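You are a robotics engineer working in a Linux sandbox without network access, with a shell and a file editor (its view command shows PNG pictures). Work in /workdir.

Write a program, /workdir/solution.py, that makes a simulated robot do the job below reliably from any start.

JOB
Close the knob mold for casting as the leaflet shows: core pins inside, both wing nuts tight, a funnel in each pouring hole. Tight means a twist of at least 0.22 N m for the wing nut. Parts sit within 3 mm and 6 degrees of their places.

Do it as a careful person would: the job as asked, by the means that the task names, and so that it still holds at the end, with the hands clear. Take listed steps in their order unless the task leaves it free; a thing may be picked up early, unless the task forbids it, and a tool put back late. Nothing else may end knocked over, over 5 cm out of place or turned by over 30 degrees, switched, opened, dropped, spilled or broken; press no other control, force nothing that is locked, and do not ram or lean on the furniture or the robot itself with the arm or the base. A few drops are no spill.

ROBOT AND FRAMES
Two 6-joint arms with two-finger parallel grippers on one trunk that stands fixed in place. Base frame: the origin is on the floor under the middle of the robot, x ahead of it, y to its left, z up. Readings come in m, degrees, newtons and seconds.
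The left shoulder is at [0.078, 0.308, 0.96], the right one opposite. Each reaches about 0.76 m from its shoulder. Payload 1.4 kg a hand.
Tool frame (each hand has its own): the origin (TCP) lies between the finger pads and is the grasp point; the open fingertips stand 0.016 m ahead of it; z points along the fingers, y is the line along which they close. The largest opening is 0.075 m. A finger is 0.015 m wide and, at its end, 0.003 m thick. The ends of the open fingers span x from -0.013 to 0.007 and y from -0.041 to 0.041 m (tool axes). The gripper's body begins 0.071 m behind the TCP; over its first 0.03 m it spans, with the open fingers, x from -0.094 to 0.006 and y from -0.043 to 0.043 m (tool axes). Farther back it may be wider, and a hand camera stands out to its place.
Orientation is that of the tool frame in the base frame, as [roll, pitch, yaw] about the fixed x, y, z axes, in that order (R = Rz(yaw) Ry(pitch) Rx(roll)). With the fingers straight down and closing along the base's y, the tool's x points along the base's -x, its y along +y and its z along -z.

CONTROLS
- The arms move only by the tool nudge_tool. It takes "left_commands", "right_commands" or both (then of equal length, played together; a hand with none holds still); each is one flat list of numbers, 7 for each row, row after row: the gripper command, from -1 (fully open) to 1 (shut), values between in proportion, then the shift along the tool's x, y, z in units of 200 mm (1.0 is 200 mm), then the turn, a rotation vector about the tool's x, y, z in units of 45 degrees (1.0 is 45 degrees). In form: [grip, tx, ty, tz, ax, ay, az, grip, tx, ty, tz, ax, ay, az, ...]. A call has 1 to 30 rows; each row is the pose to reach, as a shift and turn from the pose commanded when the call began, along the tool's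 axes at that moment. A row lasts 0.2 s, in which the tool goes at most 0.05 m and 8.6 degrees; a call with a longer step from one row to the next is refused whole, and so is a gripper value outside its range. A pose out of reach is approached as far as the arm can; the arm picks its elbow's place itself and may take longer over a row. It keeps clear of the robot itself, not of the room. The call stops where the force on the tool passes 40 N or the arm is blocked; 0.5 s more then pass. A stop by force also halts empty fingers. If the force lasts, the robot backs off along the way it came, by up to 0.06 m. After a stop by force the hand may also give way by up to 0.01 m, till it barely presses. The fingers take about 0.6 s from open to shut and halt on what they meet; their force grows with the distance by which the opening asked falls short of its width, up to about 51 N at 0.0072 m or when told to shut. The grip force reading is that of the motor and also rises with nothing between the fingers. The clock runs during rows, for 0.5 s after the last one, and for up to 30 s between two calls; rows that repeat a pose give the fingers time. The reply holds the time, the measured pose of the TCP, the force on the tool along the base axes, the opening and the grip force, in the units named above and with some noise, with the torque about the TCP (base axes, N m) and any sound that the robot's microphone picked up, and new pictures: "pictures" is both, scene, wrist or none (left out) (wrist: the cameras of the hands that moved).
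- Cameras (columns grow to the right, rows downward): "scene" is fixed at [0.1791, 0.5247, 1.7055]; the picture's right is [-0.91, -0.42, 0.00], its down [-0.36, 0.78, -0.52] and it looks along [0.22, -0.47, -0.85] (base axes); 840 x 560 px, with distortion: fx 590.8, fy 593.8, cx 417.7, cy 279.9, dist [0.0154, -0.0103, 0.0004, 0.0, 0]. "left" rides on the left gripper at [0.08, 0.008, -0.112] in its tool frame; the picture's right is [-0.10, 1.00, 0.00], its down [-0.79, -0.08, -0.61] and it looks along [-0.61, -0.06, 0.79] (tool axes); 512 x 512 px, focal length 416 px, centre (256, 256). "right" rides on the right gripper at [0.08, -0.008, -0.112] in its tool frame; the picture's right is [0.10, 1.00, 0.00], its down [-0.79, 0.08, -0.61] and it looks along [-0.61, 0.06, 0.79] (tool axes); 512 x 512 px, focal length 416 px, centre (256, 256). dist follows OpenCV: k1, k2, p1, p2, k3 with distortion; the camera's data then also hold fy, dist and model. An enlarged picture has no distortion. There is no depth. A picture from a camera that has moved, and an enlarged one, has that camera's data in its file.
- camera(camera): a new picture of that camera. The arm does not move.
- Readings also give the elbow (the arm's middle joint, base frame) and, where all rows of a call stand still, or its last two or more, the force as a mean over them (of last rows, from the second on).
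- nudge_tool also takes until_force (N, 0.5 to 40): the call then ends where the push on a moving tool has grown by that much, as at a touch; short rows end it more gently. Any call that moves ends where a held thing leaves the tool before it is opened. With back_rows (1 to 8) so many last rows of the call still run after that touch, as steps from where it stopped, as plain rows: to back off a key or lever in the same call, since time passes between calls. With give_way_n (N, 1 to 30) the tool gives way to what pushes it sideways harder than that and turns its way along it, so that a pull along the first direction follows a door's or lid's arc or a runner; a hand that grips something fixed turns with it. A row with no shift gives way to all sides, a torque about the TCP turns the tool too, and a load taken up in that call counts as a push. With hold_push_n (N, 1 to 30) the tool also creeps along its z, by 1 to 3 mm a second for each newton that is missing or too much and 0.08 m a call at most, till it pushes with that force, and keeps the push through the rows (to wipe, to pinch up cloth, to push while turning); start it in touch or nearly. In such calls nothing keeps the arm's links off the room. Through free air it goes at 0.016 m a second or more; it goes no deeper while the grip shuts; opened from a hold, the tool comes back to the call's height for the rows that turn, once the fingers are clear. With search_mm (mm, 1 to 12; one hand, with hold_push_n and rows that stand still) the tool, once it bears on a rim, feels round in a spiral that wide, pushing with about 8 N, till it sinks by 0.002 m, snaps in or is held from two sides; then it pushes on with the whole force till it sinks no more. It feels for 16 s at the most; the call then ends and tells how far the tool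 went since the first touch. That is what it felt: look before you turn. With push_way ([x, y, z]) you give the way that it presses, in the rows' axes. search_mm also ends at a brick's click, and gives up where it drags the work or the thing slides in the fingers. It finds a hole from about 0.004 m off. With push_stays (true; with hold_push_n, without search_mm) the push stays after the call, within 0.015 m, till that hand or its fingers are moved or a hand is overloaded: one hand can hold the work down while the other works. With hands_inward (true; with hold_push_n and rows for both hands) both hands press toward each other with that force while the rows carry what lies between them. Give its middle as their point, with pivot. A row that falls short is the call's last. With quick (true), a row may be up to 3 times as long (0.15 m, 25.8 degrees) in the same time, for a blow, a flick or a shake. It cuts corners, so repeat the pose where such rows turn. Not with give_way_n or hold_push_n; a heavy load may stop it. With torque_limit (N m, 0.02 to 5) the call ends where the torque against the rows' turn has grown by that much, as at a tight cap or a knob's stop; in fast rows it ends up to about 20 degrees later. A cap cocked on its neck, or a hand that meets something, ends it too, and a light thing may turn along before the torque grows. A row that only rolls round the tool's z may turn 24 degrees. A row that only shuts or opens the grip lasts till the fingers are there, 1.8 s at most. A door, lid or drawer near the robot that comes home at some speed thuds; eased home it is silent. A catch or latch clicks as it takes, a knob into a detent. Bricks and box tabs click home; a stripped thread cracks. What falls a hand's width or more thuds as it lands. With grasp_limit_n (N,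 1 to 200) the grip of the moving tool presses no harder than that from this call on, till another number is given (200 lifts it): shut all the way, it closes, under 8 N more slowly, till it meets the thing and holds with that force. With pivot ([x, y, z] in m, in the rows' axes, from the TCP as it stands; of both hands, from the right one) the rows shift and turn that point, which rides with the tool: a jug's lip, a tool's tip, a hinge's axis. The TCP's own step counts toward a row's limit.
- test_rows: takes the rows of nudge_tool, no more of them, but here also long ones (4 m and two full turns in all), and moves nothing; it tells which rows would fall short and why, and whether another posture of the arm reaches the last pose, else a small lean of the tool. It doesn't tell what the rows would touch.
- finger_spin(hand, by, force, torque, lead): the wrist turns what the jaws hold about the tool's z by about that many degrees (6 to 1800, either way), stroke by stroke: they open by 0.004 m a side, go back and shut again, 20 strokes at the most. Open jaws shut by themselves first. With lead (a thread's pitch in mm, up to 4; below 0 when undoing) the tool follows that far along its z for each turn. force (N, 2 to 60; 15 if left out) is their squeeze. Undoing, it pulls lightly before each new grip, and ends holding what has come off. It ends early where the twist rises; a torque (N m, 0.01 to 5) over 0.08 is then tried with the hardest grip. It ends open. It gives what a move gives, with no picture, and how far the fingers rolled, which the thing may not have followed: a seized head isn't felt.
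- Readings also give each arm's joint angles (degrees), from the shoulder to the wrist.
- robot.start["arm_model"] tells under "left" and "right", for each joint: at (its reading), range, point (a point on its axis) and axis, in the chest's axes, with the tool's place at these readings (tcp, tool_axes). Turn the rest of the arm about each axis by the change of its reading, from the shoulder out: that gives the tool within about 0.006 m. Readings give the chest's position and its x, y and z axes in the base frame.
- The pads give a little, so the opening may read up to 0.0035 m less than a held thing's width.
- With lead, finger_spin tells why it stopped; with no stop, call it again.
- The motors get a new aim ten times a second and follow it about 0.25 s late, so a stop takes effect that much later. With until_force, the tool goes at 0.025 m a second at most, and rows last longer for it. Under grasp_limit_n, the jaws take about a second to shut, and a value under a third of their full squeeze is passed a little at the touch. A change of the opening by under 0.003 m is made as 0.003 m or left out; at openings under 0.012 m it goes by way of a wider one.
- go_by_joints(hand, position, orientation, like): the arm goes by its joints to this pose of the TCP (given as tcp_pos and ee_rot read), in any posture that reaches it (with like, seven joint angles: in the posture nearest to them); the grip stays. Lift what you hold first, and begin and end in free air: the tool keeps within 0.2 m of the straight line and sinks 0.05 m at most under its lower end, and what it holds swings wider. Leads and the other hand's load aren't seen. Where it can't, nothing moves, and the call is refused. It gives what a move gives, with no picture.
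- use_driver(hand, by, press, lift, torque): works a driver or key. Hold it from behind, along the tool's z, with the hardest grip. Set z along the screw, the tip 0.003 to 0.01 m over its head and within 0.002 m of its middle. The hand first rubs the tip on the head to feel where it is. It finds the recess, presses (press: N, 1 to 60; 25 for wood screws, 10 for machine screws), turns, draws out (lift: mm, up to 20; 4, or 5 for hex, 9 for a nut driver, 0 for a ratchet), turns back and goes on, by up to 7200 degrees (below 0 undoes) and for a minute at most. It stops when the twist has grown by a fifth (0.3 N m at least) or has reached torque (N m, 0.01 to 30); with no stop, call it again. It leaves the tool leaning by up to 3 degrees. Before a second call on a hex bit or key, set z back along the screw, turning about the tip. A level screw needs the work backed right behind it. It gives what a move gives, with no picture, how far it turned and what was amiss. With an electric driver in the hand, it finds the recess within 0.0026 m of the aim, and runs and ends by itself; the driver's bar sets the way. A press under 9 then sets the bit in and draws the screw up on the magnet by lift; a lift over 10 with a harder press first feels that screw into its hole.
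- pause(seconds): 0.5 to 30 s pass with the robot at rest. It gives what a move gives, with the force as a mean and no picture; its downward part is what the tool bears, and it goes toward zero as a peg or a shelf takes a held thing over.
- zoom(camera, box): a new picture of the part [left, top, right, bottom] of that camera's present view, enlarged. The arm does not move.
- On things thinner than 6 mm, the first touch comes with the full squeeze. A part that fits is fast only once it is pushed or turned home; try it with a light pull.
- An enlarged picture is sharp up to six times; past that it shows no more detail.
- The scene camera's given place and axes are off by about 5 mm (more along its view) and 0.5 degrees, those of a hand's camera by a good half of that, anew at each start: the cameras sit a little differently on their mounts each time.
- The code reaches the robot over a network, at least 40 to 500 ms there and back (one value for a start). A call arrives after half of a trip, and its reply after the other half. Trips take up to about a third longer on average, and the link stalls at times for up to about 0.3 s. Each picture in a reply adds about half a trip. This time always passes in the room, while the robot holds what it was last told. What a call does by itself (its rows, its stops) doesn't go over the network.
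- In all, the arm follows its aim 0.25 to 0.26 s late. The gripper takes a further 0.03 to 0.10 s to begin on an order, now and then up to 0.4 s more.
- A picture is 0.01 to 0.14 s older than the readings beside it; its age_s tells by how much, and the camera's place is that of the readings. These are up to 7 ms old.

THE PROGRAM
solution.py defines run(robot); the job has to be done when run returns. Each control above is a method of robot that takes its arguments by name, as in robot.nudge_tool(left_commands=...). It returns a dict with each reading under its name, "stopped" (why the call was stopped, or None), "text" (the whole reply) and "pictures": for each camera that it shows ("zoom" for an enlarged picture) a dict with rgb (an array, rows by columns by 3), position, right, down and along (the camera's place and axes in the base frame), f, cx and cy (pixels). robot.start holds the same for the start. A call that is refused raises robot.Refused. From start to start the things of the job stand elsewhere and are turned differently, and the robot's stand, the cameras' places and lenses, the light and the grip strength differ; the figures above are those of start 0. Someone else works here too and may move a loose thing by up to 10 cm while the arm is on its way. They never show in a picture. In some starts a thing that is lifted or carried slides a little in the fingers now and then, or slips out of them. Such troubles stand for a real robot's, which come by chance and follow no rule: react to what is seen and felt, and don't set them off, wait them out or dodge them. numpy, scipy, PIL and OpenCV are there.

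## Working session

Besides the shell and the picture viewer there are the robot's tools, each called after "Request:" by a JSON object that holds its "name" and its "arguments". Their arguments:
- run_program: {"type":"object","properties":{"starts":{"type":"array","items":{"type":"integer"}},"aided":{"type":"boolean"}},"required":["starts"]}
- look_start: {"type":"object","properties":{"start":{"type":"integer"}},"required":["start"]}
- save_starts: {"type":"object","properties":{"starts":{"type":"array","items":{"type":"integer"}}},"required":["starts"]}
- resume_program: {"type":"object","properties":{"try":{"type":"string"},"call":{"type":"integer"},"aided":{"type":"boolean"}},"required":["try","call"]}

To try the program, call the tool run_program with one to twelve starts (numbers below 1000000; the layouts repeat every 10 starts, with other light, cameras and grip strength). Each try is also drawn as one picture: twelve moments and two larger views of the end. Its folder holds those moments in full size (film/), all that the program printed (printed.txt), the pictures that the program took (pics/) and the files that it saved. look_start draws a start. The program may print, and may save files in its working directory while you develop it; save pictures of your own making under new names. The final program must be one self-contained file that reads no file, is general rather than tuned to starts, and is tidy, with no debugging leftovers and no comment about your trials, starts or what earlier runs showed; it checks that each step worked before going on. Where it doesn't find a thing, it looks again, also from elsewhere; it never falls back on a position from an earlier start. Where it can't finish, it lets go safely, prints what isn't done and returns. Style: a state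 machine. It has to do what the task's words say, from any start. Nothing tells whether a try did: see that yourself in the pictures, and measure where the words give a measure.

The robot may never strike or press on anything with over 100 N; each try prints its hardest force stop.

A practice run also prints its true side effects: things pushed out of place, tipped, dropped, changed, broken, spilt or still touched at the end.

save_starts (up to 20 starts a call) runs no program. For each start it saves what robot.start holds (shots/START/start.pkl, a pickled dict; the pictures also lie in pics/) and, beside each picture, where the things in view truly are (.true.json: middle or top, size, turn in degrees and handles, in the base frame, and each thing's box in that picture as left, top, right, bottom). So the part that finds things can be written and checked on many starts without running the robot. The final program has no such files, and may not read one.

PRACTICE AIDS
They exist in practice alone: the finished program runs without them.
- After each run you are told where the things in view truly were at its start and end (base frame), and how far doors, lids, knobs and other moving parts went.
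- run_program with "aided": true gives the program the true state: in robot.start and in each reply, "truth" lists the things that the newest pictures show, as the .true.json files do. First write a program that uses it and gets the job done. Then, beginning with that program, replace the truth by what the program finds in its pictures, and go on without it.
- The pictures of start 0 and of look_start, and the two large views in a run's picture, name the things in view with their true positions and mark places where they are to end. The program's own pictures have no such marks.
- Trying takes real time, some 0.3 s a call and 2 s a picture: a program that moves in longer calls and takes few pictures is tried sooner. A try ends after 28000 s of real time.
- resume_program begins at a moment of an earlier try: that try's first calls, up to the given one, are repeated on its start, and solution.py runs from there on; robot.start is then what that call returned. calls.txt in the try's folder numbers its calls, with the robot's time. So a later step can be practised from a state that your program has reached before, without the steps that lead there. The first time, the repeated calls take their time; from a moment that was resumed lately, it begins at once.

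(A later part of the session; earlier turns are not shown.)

```bash
cd /workdir && ls && wc -l src/*.py && cat mk.sh
```

```text
dbg.pkl
dev.py
devkit.py
dims.py
fitdims.py
lay.py
layouts.pkl
lg.sh
lgs.sh
m1.py
m2.py
m3.py
m4.py
m4lib.py
m5.py
m6.py
m6lib.py
m7.py
m8.py
m9.py
m9lib.py
main.py
mk.sh
mlib.py
mont.py
pics
plot.py
pnp.pkl
pnp.py
probe.py
replay.py
rp
runs
shots
solution.py
src
start0
t.py
tplan.py
v
   92 src/a_geo.py
  150 src/b_shape.py
  134 src/c_parts.py
  207 src/d_view.py
   83 src/e_kinds.py
   81 src/f_kin.py
  200 src/g_arm.py
   86 src/h_room.py
  100 src/i_plan.py
  258 src/k_cell.py
  269 src/n_bench.py
   76 src/p_nuts.py
 1736 total
#!/bin/bash
cd /workdir && cat src/[a-y]_*.py devkit.py mlib.py "$@" > solution.py && python3 -c "import solution"
```

```bash
cd /workdir && cat src/a_geo.py src/b_shape.py src/c_parts.py
```

```text
import time
from functools import lru_cache
from itertools import product

import cv2
import numpy as np
from scipy import ndimage
from scipy.spatial import ConvexHull
from scipy.spatial.transform import Rotation

MM = 1e-3
DEG = np.pi / 180
EX, EY, EZ = np.eye(3)


# ---------------------------------------------------------------- frames

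def norm(v):
    return float(np.linalg.norm(v))


def unit(v):
    v = np.asarray(v, float)
    return v / np.maximum(np.linalg.norm(v, axis=-1, keepdims=True), 1e-12)


def rot(vector):
    return cv2.Rodrigues(np.asarray(vector, float))[0]


def rotvec(R):
    return Rotation.from_matrix(R).as_rotvec()


def frame(R=None, p=(0, 0, 0)):
    T = np.eye(4)
    if R is not None:
        T[:3, :3] = R
    T[:3, 3] = p
    return T


def shift(x=0.0, y=0.0, z=0.0):
    return frame(None, (x, y, z))


def turn(axis, angle):
    return frame(rot(np.asarray(axis, float) * angle))


def inv(T):
    return frame(T[:3, :3].T, -T[:3, :3].T @ T[:3, 3])


def apply(T, points):
    return np.asarray(points, float) @ T[:3, :3].T + T[:3, 3]


def moved(T, step):
    """T shifted by step[:3] and turned about its own origin by step[3:], both in the outer axes."""
    return frame(rot(step[3:]) @ T[:3, :3], T[:3, 3] + step[:3])


def gap(A, B):
    """The step that takes B to A."""
    return np.r_[A[:3, 3] - B[:3, 3], rotvec(A[:3, :3] @ B[:3, :3].T)]


def raised(T, dz):
    return shift(z=dz) @ T


def heading(v):
    return float(np.arctan2(v[1], v[0]))


def wrap(angle, period=2 * np.pi):
    return (angle + period / 2) % period - period / 2


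def tilt(T):
    return float(np.arccos(np.clip(T[2, 2], -1, 1)))


def aligning(a, b):
    """The smallest rotation that takes direction a to direction b."""
    axis = np.cross(a, b)
    return rot(unit(axis) * np.arctan2(norm(axis), np.dot(a, b)))


def levelled(T):
    return frame(aligning(T[:3, 2], EZ) @ T[:3, :3], T[:3, 3])


# ---------------------------------------------------------------- shapes

class Hull:
    """A convex solid, as its corners and its bounding planes."""

    def __init__(self, corners):
        hull = ConvexHull(corners)
        self.corners = np.asarray(corners, float)[hull.vertices]
        self.planes = np.unique(np.round(hull.equations, 7), axis=0)
        self.centre = self.corners.mean(0)
        self.radius = float(np.linalg.norm(self.corners - self.centre, axis=1).max())

    def distance(self, points):
        """A lower bound of each point's distance from the solid; below zero inside it."""
        return (points @ self.planes[:, :3].T + self.planes[:, 3]).max(-1)

    def hides(self, eye, points, grow):
        """Whether the solid, grown by a margin, lies between the eye and each point."""
        start = self.planes[:, :3] @ eye + self.planes[:, 3] - grow
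        slope = (points - eye) @ self.planes[:, :3].T
        slope = np.where(np.abs(slope) < 1e-12, 1e-12, slope)
        t = -start / slope
        enter = np.where(slope < 0, t, 0).max(1)
        leave = np.where(slope > 0, t, 1).min(1)
        return enter < np.minimum(leave, 1)


class Shape:
    """What a camera can see of a thing (edges, outlines of round bodies) and the solids it is made of.

    All building methods take millimetres."""

    def __init__(self, spacing=2.0):
        self.spacing = spacing
        self.edges = np.zeros((0, 13))    # point, tangent, normals of the two faces, weight
        self.cones = []
        self.hulls = []

    def _add(self, points, tangents, first, second, weight):
        columns = np.broadcast_arrays(points * MM, unit(tangents), unit(first), unit(second))
        self.edges = np.vstack([self.edges, np.c_[np.hstack(columns), np.full(len(points), weight)]])

    def line(self, a, b, first, second, weight=1.0):
        a, b = np.array(a, float), np.array(b, float)
        count = max(2, int(norm(b - a) / self.spacing))
        along = (np.arange(count)[:, None] + 0.5) / count
        self._add(a + along * (b - a), b - a, first, second, weight)
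        return self

    def ring(self, x, y, z, radius, first=(0, 1), second=(0, 1), weight=1.0):
        """A level circle; the normals of its two faces are given as (outward, upward)."""
        count = max(20, int(2 * np.pi * radius / min(self.spacing, 1.5)))
        a = np.arange(count) * 2 * np.pi / count
        out = np.c_[np.cos(a), np.sin(a), 0 * a]
        self._add((x, y, z) + radius * out, np.cross(EZ, out), first[0] * out + first[1] * EZ,
                  second[0] * out + second[1] * EZ, weight)
        return self

    def solid(self, corners):
        self.hulls.append(Hull(np.asarray(corners, float) * MM))
        return self

    def prism(self, outline, low, high, foot=0.5, weight=1.0):
        """An upright prism over a convex, counter-clockwise outline."""
        outline = np.array(outline, float)
        sides = np.roll(outline, -1, 0) - outline
        normals = np.c_[sides[:, 1], -sides[:, 0], np.zeros(len(sides))]
        for i, (a, side) in enumerate(zip(outline, sides)):
            self.line((*a, high), (*(a + side), high), normals[i], EZ, weight)
            self.line((*a, low), (*a, high), normals[i], normals[i - 1], weight * 0.5)
            if foot:
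                self.line((*a, low), (*(a + side), low), normals[i], -EZ, weight * foot)
        return self.solid([(*a, z) for a in outline for z in (low, high)])

    def box(self, length, width, low, high, x=0.0, y=0.0, foot=0.5, weight=1.0):
        signs = np.array([(-1, -1), (1, -1), (1, 1), (-1, 1)])
        return self.prism((x, y) + signs * (length / 2, width / 2), low, high, foot, weight)

    def lathe(self, profile, x=0.0, y=0.0, rings=None, weight=1.0):
        """A round body from its (radius, height) profile, bottom to top; rings weighs each circle."""
        profile = np.array(profile, float)
        steps = np.diff(profile, axis=0)
        normals = np.vstack([(0, -1), np.c_[steps[:, 1], -steps[:, 0]], (0, 1)])
        a = np.arange(16) * np.pi / 8
        for i, (r, z) in enumerate(profile):
            if rings is None or rings[i]:
                self.ring(x, y, z, r, normals[i], normals[i + 1], weight * (1 if rings is None else rings[i]))
        for (r0, z0), (r1, z1) in zip(profile, profile[1:]):
            if z1 - z0 > 0.1:
                self.solid([(x + r * np.cos(t), y + r * np.sin(t), z) for t in a for r, z in ((r0, z0), (r1, z1))])
            if z1 - z0 > 2:
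                count = max(2, int((z1 - z0) / min(self.spacing, 1.5)))
                self.cones.append((np.eye(4), np.array([x, y, r0, z0, r1, z1]) * MM, count, weight))
        return self

    def join(self, other, T):
        """Take in another shape that stands at T."""
        e = other.edges
        turned = [e[:, i:i + 3] @ T[:3, :3].T for i in (3, 6, 9)]
        self.edges = np.vstack([self.edges, np.c_[apply(T, e[:, :3]), np.hstack(turned), e[:, 12]]])
        self.cones += [(T @ F, *rest) for F, *rest in other.cones]
        self.hulls += [Hull(apply(T, hull.corners)) for hull in other.hulls]
        return self

    def squeezed(self, factor):
        """A copy that is narrower along y."""
        other = Shape()
        other.edges = self.edges * np.r_[1, factor, np.ones(11)]
        other.cones = [(F, size * (1, factor, 1, 1, 1, 1), *rest) for F, size, *rest in self.cones]
        other.hulls = [Hull(hull.corners * (1, factor, 1)) for hull in self.hulls]
        return other

    def corners(self):
        return np.vstack([hull.corners for hull in self.hulls])

    def hides(self, eye, points, grow):
        hidden = np.zeros(len(points), bool)
        rays = unit(points - eye)
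        for hull in self.hulls:
            off = np.linalg.norm(np.cross(rays, hull.centre - eye), axis=1)
            near = (off < hull.radius + 2 * abs(grow)) & ~hidden
            if near.any():
                hidden[near] = hull.hides(eye, points[near], grow)
        return hidden

    def contour(self, eye):
        """Points, tangents and weights of all the lines seen from a place in the shape's frame."""
        e = self.edges
        to_eye = unit(eye - e[:, :3])
        first, second = (e[:, 6:9] * to_eye).sum(1), (e[:, 9:12] * to_eye).sum(1)
        seen = np.maximum(first, second) > 0.08
        points, tangents, weights = [e[seen, :3]], [e[seen, 3:6]], [e[seen, 12]]
        for F, (x, y, r0, z0, r1, z1), count, weight in self.cones:
            local = apply(inv(F), eye) - (x, y, 0)
            reach = r0 + (r1 - r0) * (local[2] - z0) / (z1 - z0)
            if abs(reach) >= norm(local[:2]):
                continue
            along = (np.arange(count)[:, None] + 0.5) / count
            for sign in (1, -1):
                angle = heading(local) + sign * np.arccos(reach / norm(local[:2]))
                out = np.array([np.cos(angle), np.sin(angle), 0])
                a, b = apply(F, [(x, y, z0) + r0 * out, (x, y, z1) + r1 * out])
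                points.append(a + along * (b - a))
                tangents.append(np.tile(unit(b - a), (count, 1)))
                weights.append(np.full(count, weight))
        points, tangents, weights = np.vstack(points), np.vstack(tangents), np.concatenate(weights)
        seen = ~self.hides(eye, points + 0.3 * MM * unit(eye - points), -0.15 * MM)
        return points[seen], tangents[seen], weights[seen]


# ---------------------------------------------------------------- the parts (millimetres; origin under the middle)

TABLE_Z, MAT_Z = 0.740, 0.751
BASE_TOP, POCKET_FLOOR, STUD_TOP, STUD_X = 19.2, 15.0, 88.2, 82.0
PINK_TOP, TEAL_TOP, PLATE_TOP, CAVITY_X = 23.6, 27.9, 10.0, 24.0


def stud_shape():
    return Shape(0.7).lathe([(3.8, STUD_TOP - 11), (3.8, STUD_TOP - 1), (2.95, STUD_TOP)], rings=(0, 0.5, 1))


def base_shape():
    shape = Shape(3).box(210, 89.8, 3.5, BASE_TOP, foot=0.15)
    rim = [(-56, -29), (56, -29), (56, 29), (-56, 29)]
    for a, b in zip(rim, rim[1:] + rim[:1]):
        shape.line((*a, BASE_TOP), (*b, BASE_TOP), EZ, EZ)
    for x in (-STUD_X, STUD_X):
        shape.lathe([(3.8, BASE_TOP + 6.5), (3.8, STUD_TOP - 1), (2.95, STUD_TOP)], x, rings=(0, 0, 1))
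        shape.solid([(x + 7.5 * np.cos(a), 7.5 * np.sin(a), z) for a in np.arange(8) * np.pi / 4
                     for z in (BASE_TOP, BASE_TOP + 6.5)])
    return shape


def pink_shape():
    shape = Shape(2).box(109.9, 55.8, 0, PINK_TOP)
    for x in (-1, 1):
        shape.ring(x * CAVITY_X, 0, PINK_TOP, 12.1)
        for y in (-1, 1):
            shape.lathe([(4.6, PINK_TOP), (2.5, PINK_TOP + 5.3)], 46 * x, 19 * y, weight=0.5)
    return shape


def teal_shape():
    shape = Shape(2).box(109.9, 55.8, 0, TEAL_TOP)
    return shape.ring(-CAVITY_X, 0, TEAL_TOP, 5.75).ring(CAVITY_X, 0, TEAL_TOP, 5.75)


def plate_shape():
    shape = Shape(3).box(200, 50, 0, PLATE_TOP)
    for x in (-1, 1):
        shape.ring(x * CAVITY_X, 0, PLATE_TOP, 5.8).ring(x * STUD_X, 0, PLATE_TOP, 4.9)
    return shape


def pin_shape():
    profile = [(3.2, 0), (4, 0.8), (4, 10.4), (6, 10.4), (6, 28.4), (4.55, 30)]
    return Shape(0.8).lathe(profile, rings=(0.7, 0, 0, 1, 0.6, 0.6))


def funnel_shape():
    profile = [(4.2, 0), (4.95, 0.8), (4.95, 17), (7.85, 17), (17, 33), (17, 45)]
    return Shape(1.2).lathe(profile, rings=(0.7, 0, 0, 0.7, 0.1, 1)).ring(0, 0, 45, 15.3)


def nut_shape():
    shape = Shape(1).lathe([(8.3, 0), (8.3, 10.5)]).ring(0, 0, 10.5, 4.2).ring(0, 0, 0, 4.2, (0, -1), (0, -1))
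    outline = [(6.2, 10.5), (7.8, 2.1), (12, 3.3), (21, 12.2), (22, 19.3), (18.2, 23), (11.3, 21.2)]
    wing = Shape(1).prism(outline, -1.8, 1.8, foot=1)
    for angle in (0, np.pi):
        shape.join(wing, turn(EZ, angle) @ turn(EX, np.pi / 2))
    return shape


def board_shape():
    """The work board with its two racks and the plate's rests; the origin is the middle of its mat."""
    shape = Shape(5).solid([(x, y, z) for x in (-160, 160) for y in (-330, 330) for z in (-11, 0)])
    mat = [(-156, -325), (156, -325), (156, 325), (-156, 325)]
    for a, b in zip(mat, mat[1:] + mat[:1]):
        shape.line((*a, 0), (*b, 0), EZ, EZ)
    shape.spacing = 3
    shape.box(110, 35, 0, 18.5, -65, -270).ring(-30, -270, 18.5, 5.8).ring(-100, -270, 18.5, 5.8)
    shape.box(110, 28, 0, 10.5, -75, 160).ring(-40, 160, 10.5, 4.8).ring(-110, 160, 10.5, 4.8)
    return shape.box(70, 10, 0, 10, 100, -135, foot=0).box(70, 10, 0, 10, 100, -245, foot=0)


def leaflet_shape():
    """The leaflet on its prop; the origin is the middle of its lower edge, and it leans back along x."""
    shape = Shape(6).solid([(x, y, z) for x, z in ((0, 0), (193, 0), (134, 265)) for y in (-210, 210)])
    sheet = [(0, -210, 0), (0, 210, 0), (134, 210, 265), (134, -210, 265)]
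    for a, b in zip(sheet, sheet[1:] + sheet[:1]):
        shape.line(a, b, (-2, 0, 1), (-2, 0, 1))
    return shape


# ---------------------------------------------------------------- the gripper (millimetres, tool frame)

def finger_lines(opening):
    """The fingers' outlines as the hand's own camera sees them."""
    shape = Shape(1.5)
    inner = np.array([(5.5, 0, 14.5), (-5.6, 0, 14), (-18.7, 0.3, 0.5), (-51.1, 2.4, -36.5)])
    outer = np.array([(5.5, 2.9, 14.5), (8.2, 6.2, -15.7), (9.1, 17.3, -43.5)])
    for side in (-1, 1):
        near, far = ((line + (0, opening / MM / 2, 0)) * (1, side, 1) for line in (inner, outer))
        for a, b in zip(near, near[1:]):
            shape.line(a, b, -side * EY, -side * EY)
        for a, b in zip(far, far[1:]):
            shape.line(a, b, EX, EX)
        shape.line(near[0], far[0], EX, EX, 3)
    return shape


FINGER_CUTS = [(16, -6, 6, 3), (0, -19, 7, 4.6), (-16, -33, 8.2, 6.3), (-44, -58, 9, 17.5), (-66, -94, 9, 25)]


def gripper_solids(opening):
    """The fingers, from their cuts (z, least x, most x, thickness), and the gripper's body."""
    shape = Shape()
    half = opening / MM / 2
    for side in (-1, 1):
        for cuts in zip(FINGER_CUTS, FINGER_CUTS[1:]):
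            shape.solid([(x, side * (half + y), z) for z, *ends, thick in cuts for x in ends for y in (0, thick)])
    wide = max(48, half + 25)
    return shape.solid([(x, y, z) for x in (-94, 8) for y in (-wide, wide) for z in (-64, -100)])


@lru_cache(maxsize=64)
def gripper_points(opening):
    """Points on the skin of the fingers, the gripper, its camera and the wrist."""
    half = opening / MM / 2
    points = []
    depths, least, most, thick = np.array(FINGER_CUTS[::-1], float).T
    for z in (15, 10, 4, -3, -10, -18, -26, -34, -42, -50, -58, -66):
        a, b, t = (np.interp(z, depths, column) for column in (least, most, thick))
        points += [(x, side * (half + y), z) for x in np.linspace(a, b, int((b - a) / 8) + 2)
                   for y in (0, t) for side in (-1, 1)]
    for xs, ys, zs in (((-94, 8), (-50, 50), (-66, -102)), ((-78, -10), (-34, 34), (-102, -215)),
                       ((8, 66), (-12, 12), (-106, -145)), ((66, 98), (-22, 22), (-98, -132))):
        grid = np.stack(np.meshgrid(*(np.linspace(a, b, int(abs(b - a) / 11) + 2) for a, b in (xs, ys, zs))), -1)
        skin = np.ones(grid.shape[:3], bool)
        skin[1:-1, 1:-1, 1:] = False
        points += list(grid[skin])
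    return np.array(points) * MM
```

```bash
cd /workdir && cat src/d_view.py src/e_kinds.py src/f_kin.py
```

```text
# ---------------------------------------------------------------- pictures and edge fitting

class View:
    """One picture, the pose of its camera, and the things known to stand in the way."""

    def __init__(self, picture, pose=None):
        self.rgb = np.ascontiguousarray(picture['rgb'][..., :3])
        self.f = np.array([picture['f'], picture.get('fy', picture['f'])], float)
        self.centre = np.array([picture['cx'], picture['cy']], float) - 0.5
        if picture.get('dist') is not None:
            K = np.array([[self.f[0], 0, self.centre[0]], [0, self.f[1], self.centre[1]], [0, 0, 1]])
            self.rgb = cv2.undistort(self.rgb, K, np.array(picture['dist'], float))
        if pose is None:
            U, _, V = np.linalg.svd(np.array([picture['right'], picture['down'], picture['along']], float).T)
            pose = frame(U @ V, picture['position'])
        self.pose = pose
        self.size = np.array(self.rgb.shape[1::-1])
        self.screens = []
        self._smooth = {}

    def smooth(self, sigma):
        if sigma not in self._smooth:
            self._smooth[sigma] = cv2.GaussianBlur(self.rgb.astype(np.float32), (0, 0), sigma)
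        return self._smooth[sigma]

    def local(self, points):
        return (np.asarray(points, float) - self.pose[:3, 3]) @ self.pose[:3, :3]

    def project(self, points):
        c = self.local(points)
        return c[..., :2] / np.maximum(c[..., 2:], 1e-3) * self.f + self.centre

    def ray(self, pixels):
        flat = (np.asarray(pixels, float) - self.centre) / self.f
        return np.concatenate([flat, np.ones_like(flat[..., :1])], -1) @ self.pose[:3, :3].T

    def on_level(self, pixels, z):
        ray = self.ray(pixels)
        return self.pose[:3, 3] + ray * (z - self.pose[2, 3]) / np.minimum(ray[..., 2:], -1e-3)

    def scale(self, point):
        """Pixels to the metre at a point."""
        return self.f[0] / max(self.local(point)[2], 0.02)

    def shows(self, points, own=None, border=3):
        """Which points lie in the picture with no known thing (but their own) in front of them."""
        pixels = self.project(points)
        seen = ((pixels > border) & (pixels < self.size - 1 - border)).all(1) & (self.local(points)[:, 2] > 0.02)
        for name, shape, T, grow in self.screens:
            if name != own and seen.any():
                back = inv(T)
                seen[seen] = ~shape.hides(apply(back, self.pose[:3, 3]), apply(back, points[seen]), grow)
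        return seen

    def visible(self, shape, T, own=None):
        points, tangents, weights = shape.contour(apply(inv(T), self.pose[:3, 3]))
        seen = self.shows(apply(T, points), own)
        return points[seen], tangents[seen], weights[seen]

    def normals(self, points, tangents):
        """The pixels of points on lines, and the lines' normals in the picture."""
        pixels = self.project(points)
        along = unit(self.project(points + 0.1 * MM * tangents) - pixels)
        return pixels, np.stack([-along[..., 1], along[..., 0]], -1)

    def sample(self, pixels, sigma):
        pixels = pixels.astype(np.float32)
        return cv2.remap(self.smooth(sigma), pixels[..., 0], pixels[..., 1], cv2.INTER_LINEAR,
                         borderMode=cv2.BORDER_REPLICATE)

    def steps(self, pixels, normals, reach):
        """How sharply the colour changes at each pixel's distance along the normals."""
        offsets = np.arange(-reach - 1, reach + 2, dtype=float)
        across = np.c_[normals[:, 1], -normals[:, 0]]
        line = pixels[:, None] + offsets[None, :, None] * normals[:, None]
        colour = sum(self.sample(line + side * across[:, None], 0.8) for side in (-1.5, 0, 1.5)) / 3
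        change = (colour[:, 2:] - colour[:, :-2]) / 2
        level = colour[:, 1:-1].mean(-1)
        return np.linalg.norm(change, axis=-1) * np.sqrt(128 / (level + 20))

    def edges_near(self, pixels, normals, reach):
        """For each pixel, the distance along its normal to the likeliest edge, and that edge's strength."""
        span = int(np.ceil(reach)) + 1
        strength = self.steps(pixels, normals, span)
        left, middle, right = strength[:, :-2], strength[:, 1:-1], strength[:, 2:]
        offsets = np.arange(-span + 1, span)
        merit = np.where((middle >= left) & (middle > right), middle / (middle + 2 * EDGE_STEP), 0)
        best = (merit * np.exp(-0.5 * (offsets / (0.8 * reach)) ** 2)).argmax(1)
        rows = np.arange(len(pixels))
        a, b, c = left[rows, best], middle[rows, best], right[rows, best]
        found = merit[rows, best] > 0
        fine = np.where(found, 0.5 * (a - c) / np.minimum(a - 2 * b + c, -1e-6), 0)
        return offsets[best] + fine, np.where(found, b, 0)


EDGE_STEP = 4.0     # a colour step per pixel that counts as a fair edge


def edge_terms(view, shape, T, reach, own=None):
    """Misses (pixels) of the shape's lines at T, their slopes against a step of T, weights and strengths."""
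    points, tangents, weights = view.visible(shape, T, own)
    if len(points) < 4:
        return np.zeros(0), np.zeros((0, 6)), np.zeros(0), np.zeros(0)
    world = apply(T, points)
    pixels, normals = view.normals(world, tangents @ T[:3, :3].T)
    miss, strength = view.edges_near(pixels, normals, reach)
    c = view.local(world)
    scaled = normals * view.f
    slope = np.c_[scaled / c[:, 2:], -(scaled * c[:, :2]).sum(1) / c[:, 2] ** 2] @ view.pose[:3, :3].T
    return miss, np.c_[slope, np.cross(world - T[:3, 3], slope)], weights, strength


def trust(miss, strength, reach):
    return strength ** 2 / (strength ** 2 + EDGE_STEP ** 2) / (1 + (miss / max(0.3 * reach, 0.6)) ** 2) ** 2


def spread(position, angle, axes=None):
    """A prior on a pose, from standard deviations in mm and degrees along the given axes."""
    sigma = np.r_[np.broadcast_to(position, 3) * MM, np.broadcast_to(angle, 3) * DEG]
    B = np.kron(np.eye(2), np.eye(3) if axes is None else axes)
    return B @ np.diag(sigma ** -2.0) @ B.T


class Fit:
    """A pose fitted to edges, the share of its lines that were found, and how many points of them are in view."""

    def __init__(self, pose, support, count):
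        self.pose, self.support, self.count = pose, support, count


def best_of(fits):
    return max(fits, key=lambda fit: fit.support * fit.count / (fit.count + 10), default=Fit(np.eye(4), 0.0, 0))


def fit_pose(views, shape, start, prior, reach=3 * MM, own=None, expected=None):
    """Move a shape from its start until its lines lie on the pictures' edges."""
    T = start
    expected = start if expected is None else expected
    for stage in (1, 1, 0.7, 0.5, 0.35, 0.25, 0.15, 0, 0):
        rows = []
        for view in views:
            pixels = float(np.clip(stage * reach * view.scale(T[:3, 3]), 2.5, 60))
            miss, slope, weights, strength = edge_terms(view, shape, T, pixels, own)
            rows.append((miss, slope, weights, strength, np.full(len(miss), pixels)))
        miss, slope, weights, strength, pixels = (np.concatenate(column) for column in zip(*rows))
        if len(miss) < 8:
            return Fit(T, 0.0, len(miss))
        step = np.zeros(6)
        noise = np.maximum(0.3 * pixels, 1.0)
        for _ in range(3):
            left = (miss - slope @ step) / np.maximum(0.3 * pixels, 0.6)
            w = weights * strength ** 2 / (strength ** 2 + EDGE_STEP ** 2) / (1 + left ** 2) ** 2 / noise ** 2
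            information = slope.T @ (slope * w[:, None])
            step = np.linalg.solve(information + prior, slope.T @ (w * miss) + prior @ gap(expected, T))
        T = moved(T, step)
    found = (np.abs(miss - slope @ step) < 1.3) & (strength > 0.6 * EDGE_STEP)
    return Fit(T, float(weights[found].sum() / weights.sum()), len(miss))


def edge_maps(view, cell):
    """Edge strength (0 to 1) for eight directions, at one value per cell of pixels."""
    small = cv2.resize(view.smooth(0.8), None, fx=1 / cell, fy=1 / cell, interpolation=cv2.INTER_AREA)
    gain = np.sqrt(128 / (small.mean(-1) + 20)) / 8
    gx, gy = cv2.Sobel(small, -1, 1, 0), cv2.Sobel(small, -1, 0, 1)
    maps = []
    for angle in np.arange(8) * np.pi / 8:
        across, along = (np.linalg.norm(gx * np.cos(a) + gy * np.sin(a), axis=-1) * gain
                         for a in (angle, angle + np.pi / 2))
        strength = np.maximum(across - along, 0)
        maps.append(cv2.GaussianBlur(strength / (strength + 2 * EDGE_STEP), (0, 0), 0.6))
    return np.array(maps, np.float32)


def search_pose(view, shape, poses, radius, own=None, level=True, keep=1, cell=None):
    """The best of some poses, each slid about by up to a radius (on a level, or across the view)."""
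    scale = view.scale(poses[0][:3, 3])
    cell = cell or int(np.clip(round(radius * scale / 18), 2, 6))
    span = int(np.clip(radius * scale / cell, 1, 40))
    maps = np.pad(edge_maps(view, cell), ((0, 0), (span, span), (span, span)), constant_values=0.1)
    windows = np.lib.stride_tricks.sliding_window_view(maps, (2 * span + 1,) * 2, axis=(1, 2))
    dv, du = np.mgrid[-span:span + 1, -span:span + 1]
    favour = 1 - 0.1 * (du ** 2 + dv ** 2) / span ** 2
    results = []
    for T in poses:
        points, tangents, weights = shape.contour(apply(inv(T), view.pose[:3, 3]))
        every = len(points) // 250 + 1
        world, tangents, weights = apply(T, points[::every]), tangents[::every], weights[::every]
        seen = view.shows(world, own)
        if seen.sum() < 12:
            continue
        full = 0.7 * weights[seen].sum() + 0.3 * weights.sum() + 5
        world, weights = world[seen], weights[seen]
        pixels, normals = view.normals(world, tangents[seen] @ T[:3, :3].T)
        u, v = np.minimum((pixels + 0.5) // cell, np.array(windows.shape[2:0:-1]) - 1).astype(int).T
        way = np.round(np.arctan2(normals[:, 1], normals[:, 0]) * 8 / np.pi).astype(int) % 8
        score = np.tensordot(weights, windows[way, v, u], 1) / full * favour
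        best = np.unravel_index(score.argmax(), score.shape)
        middle = world.mean(0)
        pixel = view.project(middle) + cell * np.array([du[best], dv[best]])
        if level:
            there = view.on_level(pixel, middle[2])
        else:
            there = view.pose[:3, 3] + unit(view.ray(pixel)) * norm(middle - view.pose[:3, 3])
        results.append((float(score[best]), shift(*(there - middle)) @ T))
    return sorted(results, key=lambda result: -result[0])[:keep]


# ---------------------------------------------------------------- how each kind of part is held and how it rests

class Grasp:
    """The tool's pose in a part's frame, the part's width there, and how far to open for it."""

    def __init__(self, pose, width, opening, cost=0.0, final=True):
        self.pose, self.width, self.opening, self.cost, self.final = pose, width, opening, cost, final


class Kind:
    """A kind of part: its shape, the turns that leave it unchanged, its grasps and its ways of resting."""

    def __init__(self, name, shape, twins):
        self.name, self.shape = name, shape
        self.twins = np.array([turn(EZ, 2 * np.pi * i / twins) for i in range(twins)])
        self.round = twins > 2
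        self.corners = shape.corners()
        self.middle = (self.corners.min(0) + self.corners.max(0)) / 2
        self.small = np.ptp(self.corners, axis=0).max() < 0.06
        self.grasps, self.rests, self.seats, self.entry = [], [], [], 0.0

    def _offer(self, grasp):
        points = apply(grasp.pose, gripper_points(grasp.opening))
        if min(hull.distance(points).min() for hull in self.shape.hulls) > 2 * MM:
            self.grasps.append(grasp)

    def pinched(self, closing, height, width, depths, pitches, final=70):
        """Add grasps that close along an axis at a height, with the fingertips so deep past that point.

        Those pitched by more than final degrees only serve to move the part elsewhere."""
        down = frame(np.column_stack([np.cross(closing, -EZ), closing, -EZ]), (0, 0, height * MM))
        for depth, pitch, (spare, cost) in product(depths, pitches, ((14, 0), (7, 3))):
            pose = down @ turn(EY, -pitch * DEG) @ shift(z=(depth - 14.5) * MM)
            self._offer(Grasp(pose, width * MM, (width + spare) * MM, cost + 0.25 * (max(depths) - depth),
                              abs(pitch) <= final))
        return self

    def clasped(self, width, floors, offset):
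        """Add grasps across a block, with the lowest fingertip at a floor; rolled ones reach farther."""
        tips = np.array([(x, y, 15) for x in (-6, 6) for y in (-40, 40)]) * MM
        for (rank, floor), pitch, roll, x in product(enumerate(floors), range(-30, 56, 10), (0, -7, 7, -14, 14, -21, 21),
                                                     (0, -offset, offset)):
            pose = turn(EY, np.pi - pitch * DEG) @ turn(EX, roll * DEG) @ shift(z=-7 * MM)
            pose = shift(x * MM, 0, (floor - min(0.35 * abs(roll), 4.5)) * MM - apply(pose, tips)[:, 2].min()) @ pose
            self._offer(Grasp(pose, width * MM, 0.075, 1.5 * rank + abs(roll) / 5 + 1.5 * (x != 0)))
        return self

    def grounded(self, angle):
        """The pose of the part, turned about its x axis, with its lowest point on the origin's level."""
        T = turn(EX, angle * DEG)
        middle = apply(T, self.middle)
        return shift(-middle[0], -middle[1], -apply(T, self.corners)[:, 2].min()) @ T

    def rests_at(self, angle, put=None):
        """Add a way of resting, and the slants at which the part may be let go to end that way."""
        self.rests.append((self.grounded(angle), [self.grounded(a) for a in put or (angle,)]))
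        return self

    def goes_to(self, offsets, height, entry):
        """Note the part's places on the base, and how far above them it meets what guides it."""
        self.seats, self.entry = [shift(x * MM, 0, height * MM) for x in offsets], entry * MM
        return self


PINK = Kind('pink mold half', pink_shape(), 2).clasped(56, [7], 25).rests_at(0)
TEAL = Kind('teal mold half', teal_shape(), 2).clasped(56, [6], 25).rests_at(0)
PLATE = Kind('clamp plate', plate_shape(), 2).clasped(50, [-4, 1], 40).rests_at(0)
PIN = Kind('core pin', pin_shape(), 24).pinched(EY, 22, 12, [7, 1], range(-120, 121, 5)).rests_at(90)
FUNNEL = Kind('funnel', funnel_shape(), 24).pinched(EY, 39, 34, [10], range(-120, 121, 5)).rests_at(70)
NUT = Kind('wing nut', nut_shape(), 2).pinched(EY, 6, 16.6, [4], range(-30, 41, 5))
NUT.pinched(EX, 17.5, 44, [5, 2], range(-130, 131, 10), final=-1).rests_at(90).rests_at(0, (0, 20, -20))
PINK.goes_to([0], POCKET_FLOOR, 4.2)
PIN.goes_to([-CAVITY_X, CAVITY_X], 22.8, 10.4)
TEAL.goes_to([0], 38.7, 5.4)
PLATE.goes_to([0], 66.7, STUD_TOP - 66.7)
NUT.goes_to([-STUD_X, STUD_X], 84.0, STUD_TOP - 84.0)
FUNNEL.goes_to([-CAVITY_X, CAVITY_X], 59.8, 17.0)
PARTS = [PINK, PIN, TEAL, PLATE, NUT, FUNNEL]      # in the leaflet's order
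BASE = Kind('clamp base', base_shape(), 2)
BOARD = Kind('board', board_shape(), 1)
LEAFLET = Kind('leaflet', leaflet_shape(), 1)


# ---------------------------------------------------------------- arm kinematics

class Chain:
    """The six joints of one arm, in radians and in the base frame."""

    USED = [0, 1, 3, 4, 5, 6]

    def __init__(self, start, hand):
        model = start['arm_model'][hand]
        chest = frame(np.array(start['chest axes'], float).T, start['chest position'])
        self.at = np.array(model['at'])[self.USED] * DEG
        self.range = np.array(model['range'])[self.USED] * DEG
        self.points = apply(chest, np.array(model['point'])[self.USED])
        self.axes = unit(np.array(model['axis'])[self.USED] @ chest[:3, :3].T)
        U, _, V = np.linalg.svd(np.array(model['tool_axes'], float).T)
        self.tool = chest @ frame(U @ V, model['tcp'])
        foot, shoulder, elbow, wrist = self.points[:4]
        self.foot = np.array([foot[0], foot[1], shoulder[2]])
        self.lead = norm((shoulder - foot)[:2])
        self.upper, self.fore = norm(elbow - shoulder), norm(wrist - elbow)
        cross = self.points[4] + self.axes[4] * np.dot(self.points[5] - self.points[4], self.axes[4])
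        self.neck = norm(cross - wrist)
        self.cross = apply(inv(self.tool), cross)
        self.signs = np.array([np.sign(self.axes[0][2]), 1, 1, 1, 0, -np.sign(self.axes[5] @ self.tool[:3, 2])])
        self.signs[4] = np.sign(self.axes[4] @ np.cross(self.tool[:3, 2], self.axes[3]))
        self.zero = np.zeros(6)
        self.zero = wrap(self.at - self.solve(self.tool))

    def links(self, q):
        """The tool's pose, and a point on and the direction of each joint's axis."""
        T = np.eye(4)
        points, axes = np.zeros((6, 3)), np.zeros((6, 3))
        for i in range(6):
            points[i], axes[i] = apply(T, self.points[i]), T[:3, :3] @ self.axes[i]
            R = rot(self.axes[i] * (q[i] - self.at[i]))
            T = T @ frame(R, self.points[i] - R @ self.points[i])
        return T @ self.tool, points, axes

    def pose(self, q):
        return self.links(q)[0]

    def solve(self, T):
        """Joint angles (elbow up) for tool poses; toward a pose out of reach the arm is all but straight."""
        x, z = T[..., :3, 0], T[..., :3, 2]
        cross = T[..., :3, :3] @ self.cross + T[..., :3, 3] - self.foot
        bearing = np.arctan2(cross[..., 1], cross[..., 0])
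        out = np.stack([np.cos(bearing), np.sin(bearing), 0 * bearing], -1)
        side = np.cross(EZ, out)
        lean = np.arcsin(np.clip((z * side).sum(-1), -1, 1))
        dip = np.arctan2((z * out).sum(-1), z[..., 2]) % (2 * np.pi)
        r = (cross * out).sum(-1) - self.neck * np.sin(dip) - self.lead
        h = cross[..., 2] - self.neck * np.cos(dip)
        fold = (r * r + h * h - self.upper ** 2 - self.fore ** 2) / (2 * self.upper * self.fore)
        bend = np.arccos(np.clip(fold, -1, np.cos(8 * DEG)))
        lift = np.arctan2(r, h) - np.arctan2(self.fore * np.sin(bend), self.upper + self.fore * np.cos(bend))
        back = unit(np.cross(side, z))
        roll = np.arctan2((np.cross(x, back) * z).sum(-1), (x * back).sum(-1))
        return np.stack([bearing, lift, bend, dip - lift - bend, lean, roll], -1) * self.signs + self.zero

    def room(self, q):
        """How far (radians) the tightest joint is from its limit; a straight elbow counts as a limit."""
        room = np.minimum(q - self.range[:, 0], self.range[:, 1] - q).min(-1)
        return np.minimum(room, 0.5 * (q[..., 2] - self.zero[2] - 14 * DEG))

    def clearance(self, q, T):
        """How far the hand's camera, heel and tips stay from the middle line of the arm's own foot and upper arm."""
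        bearing, lift = np.moveaxis(((q - self.zero) * self.signs)[..., :2], -1, 0)
        upper = np.stack([np.sin(lift) * np.cos(bearing), np.sin(lift) * np.sin(bearing), np.cos(lift)], -1)
        gaps = []
        for point in ((0.08, 0, -0.112), (-0.08, 0, -0.085), (0, 0, 0)):
            p = T[..., :3, :3] @ point + T[..., :3, 3] - self.foot
            for way, length in ((upper, self.upper), (-EZ, 0.1)):
                along = np.clip((p * way).sum(-1, keepdims=True), 0, length)
                gaps.append(np.linalg.norm(p - along * way, axis=-1))
        return np.min(gaps, axis=0)

    def jacobian(self, q):
        T, points, axes = self.links(q)
        return np.vstack([np.cross(axes, T[:3, 3] - points).T, axes.T])
```

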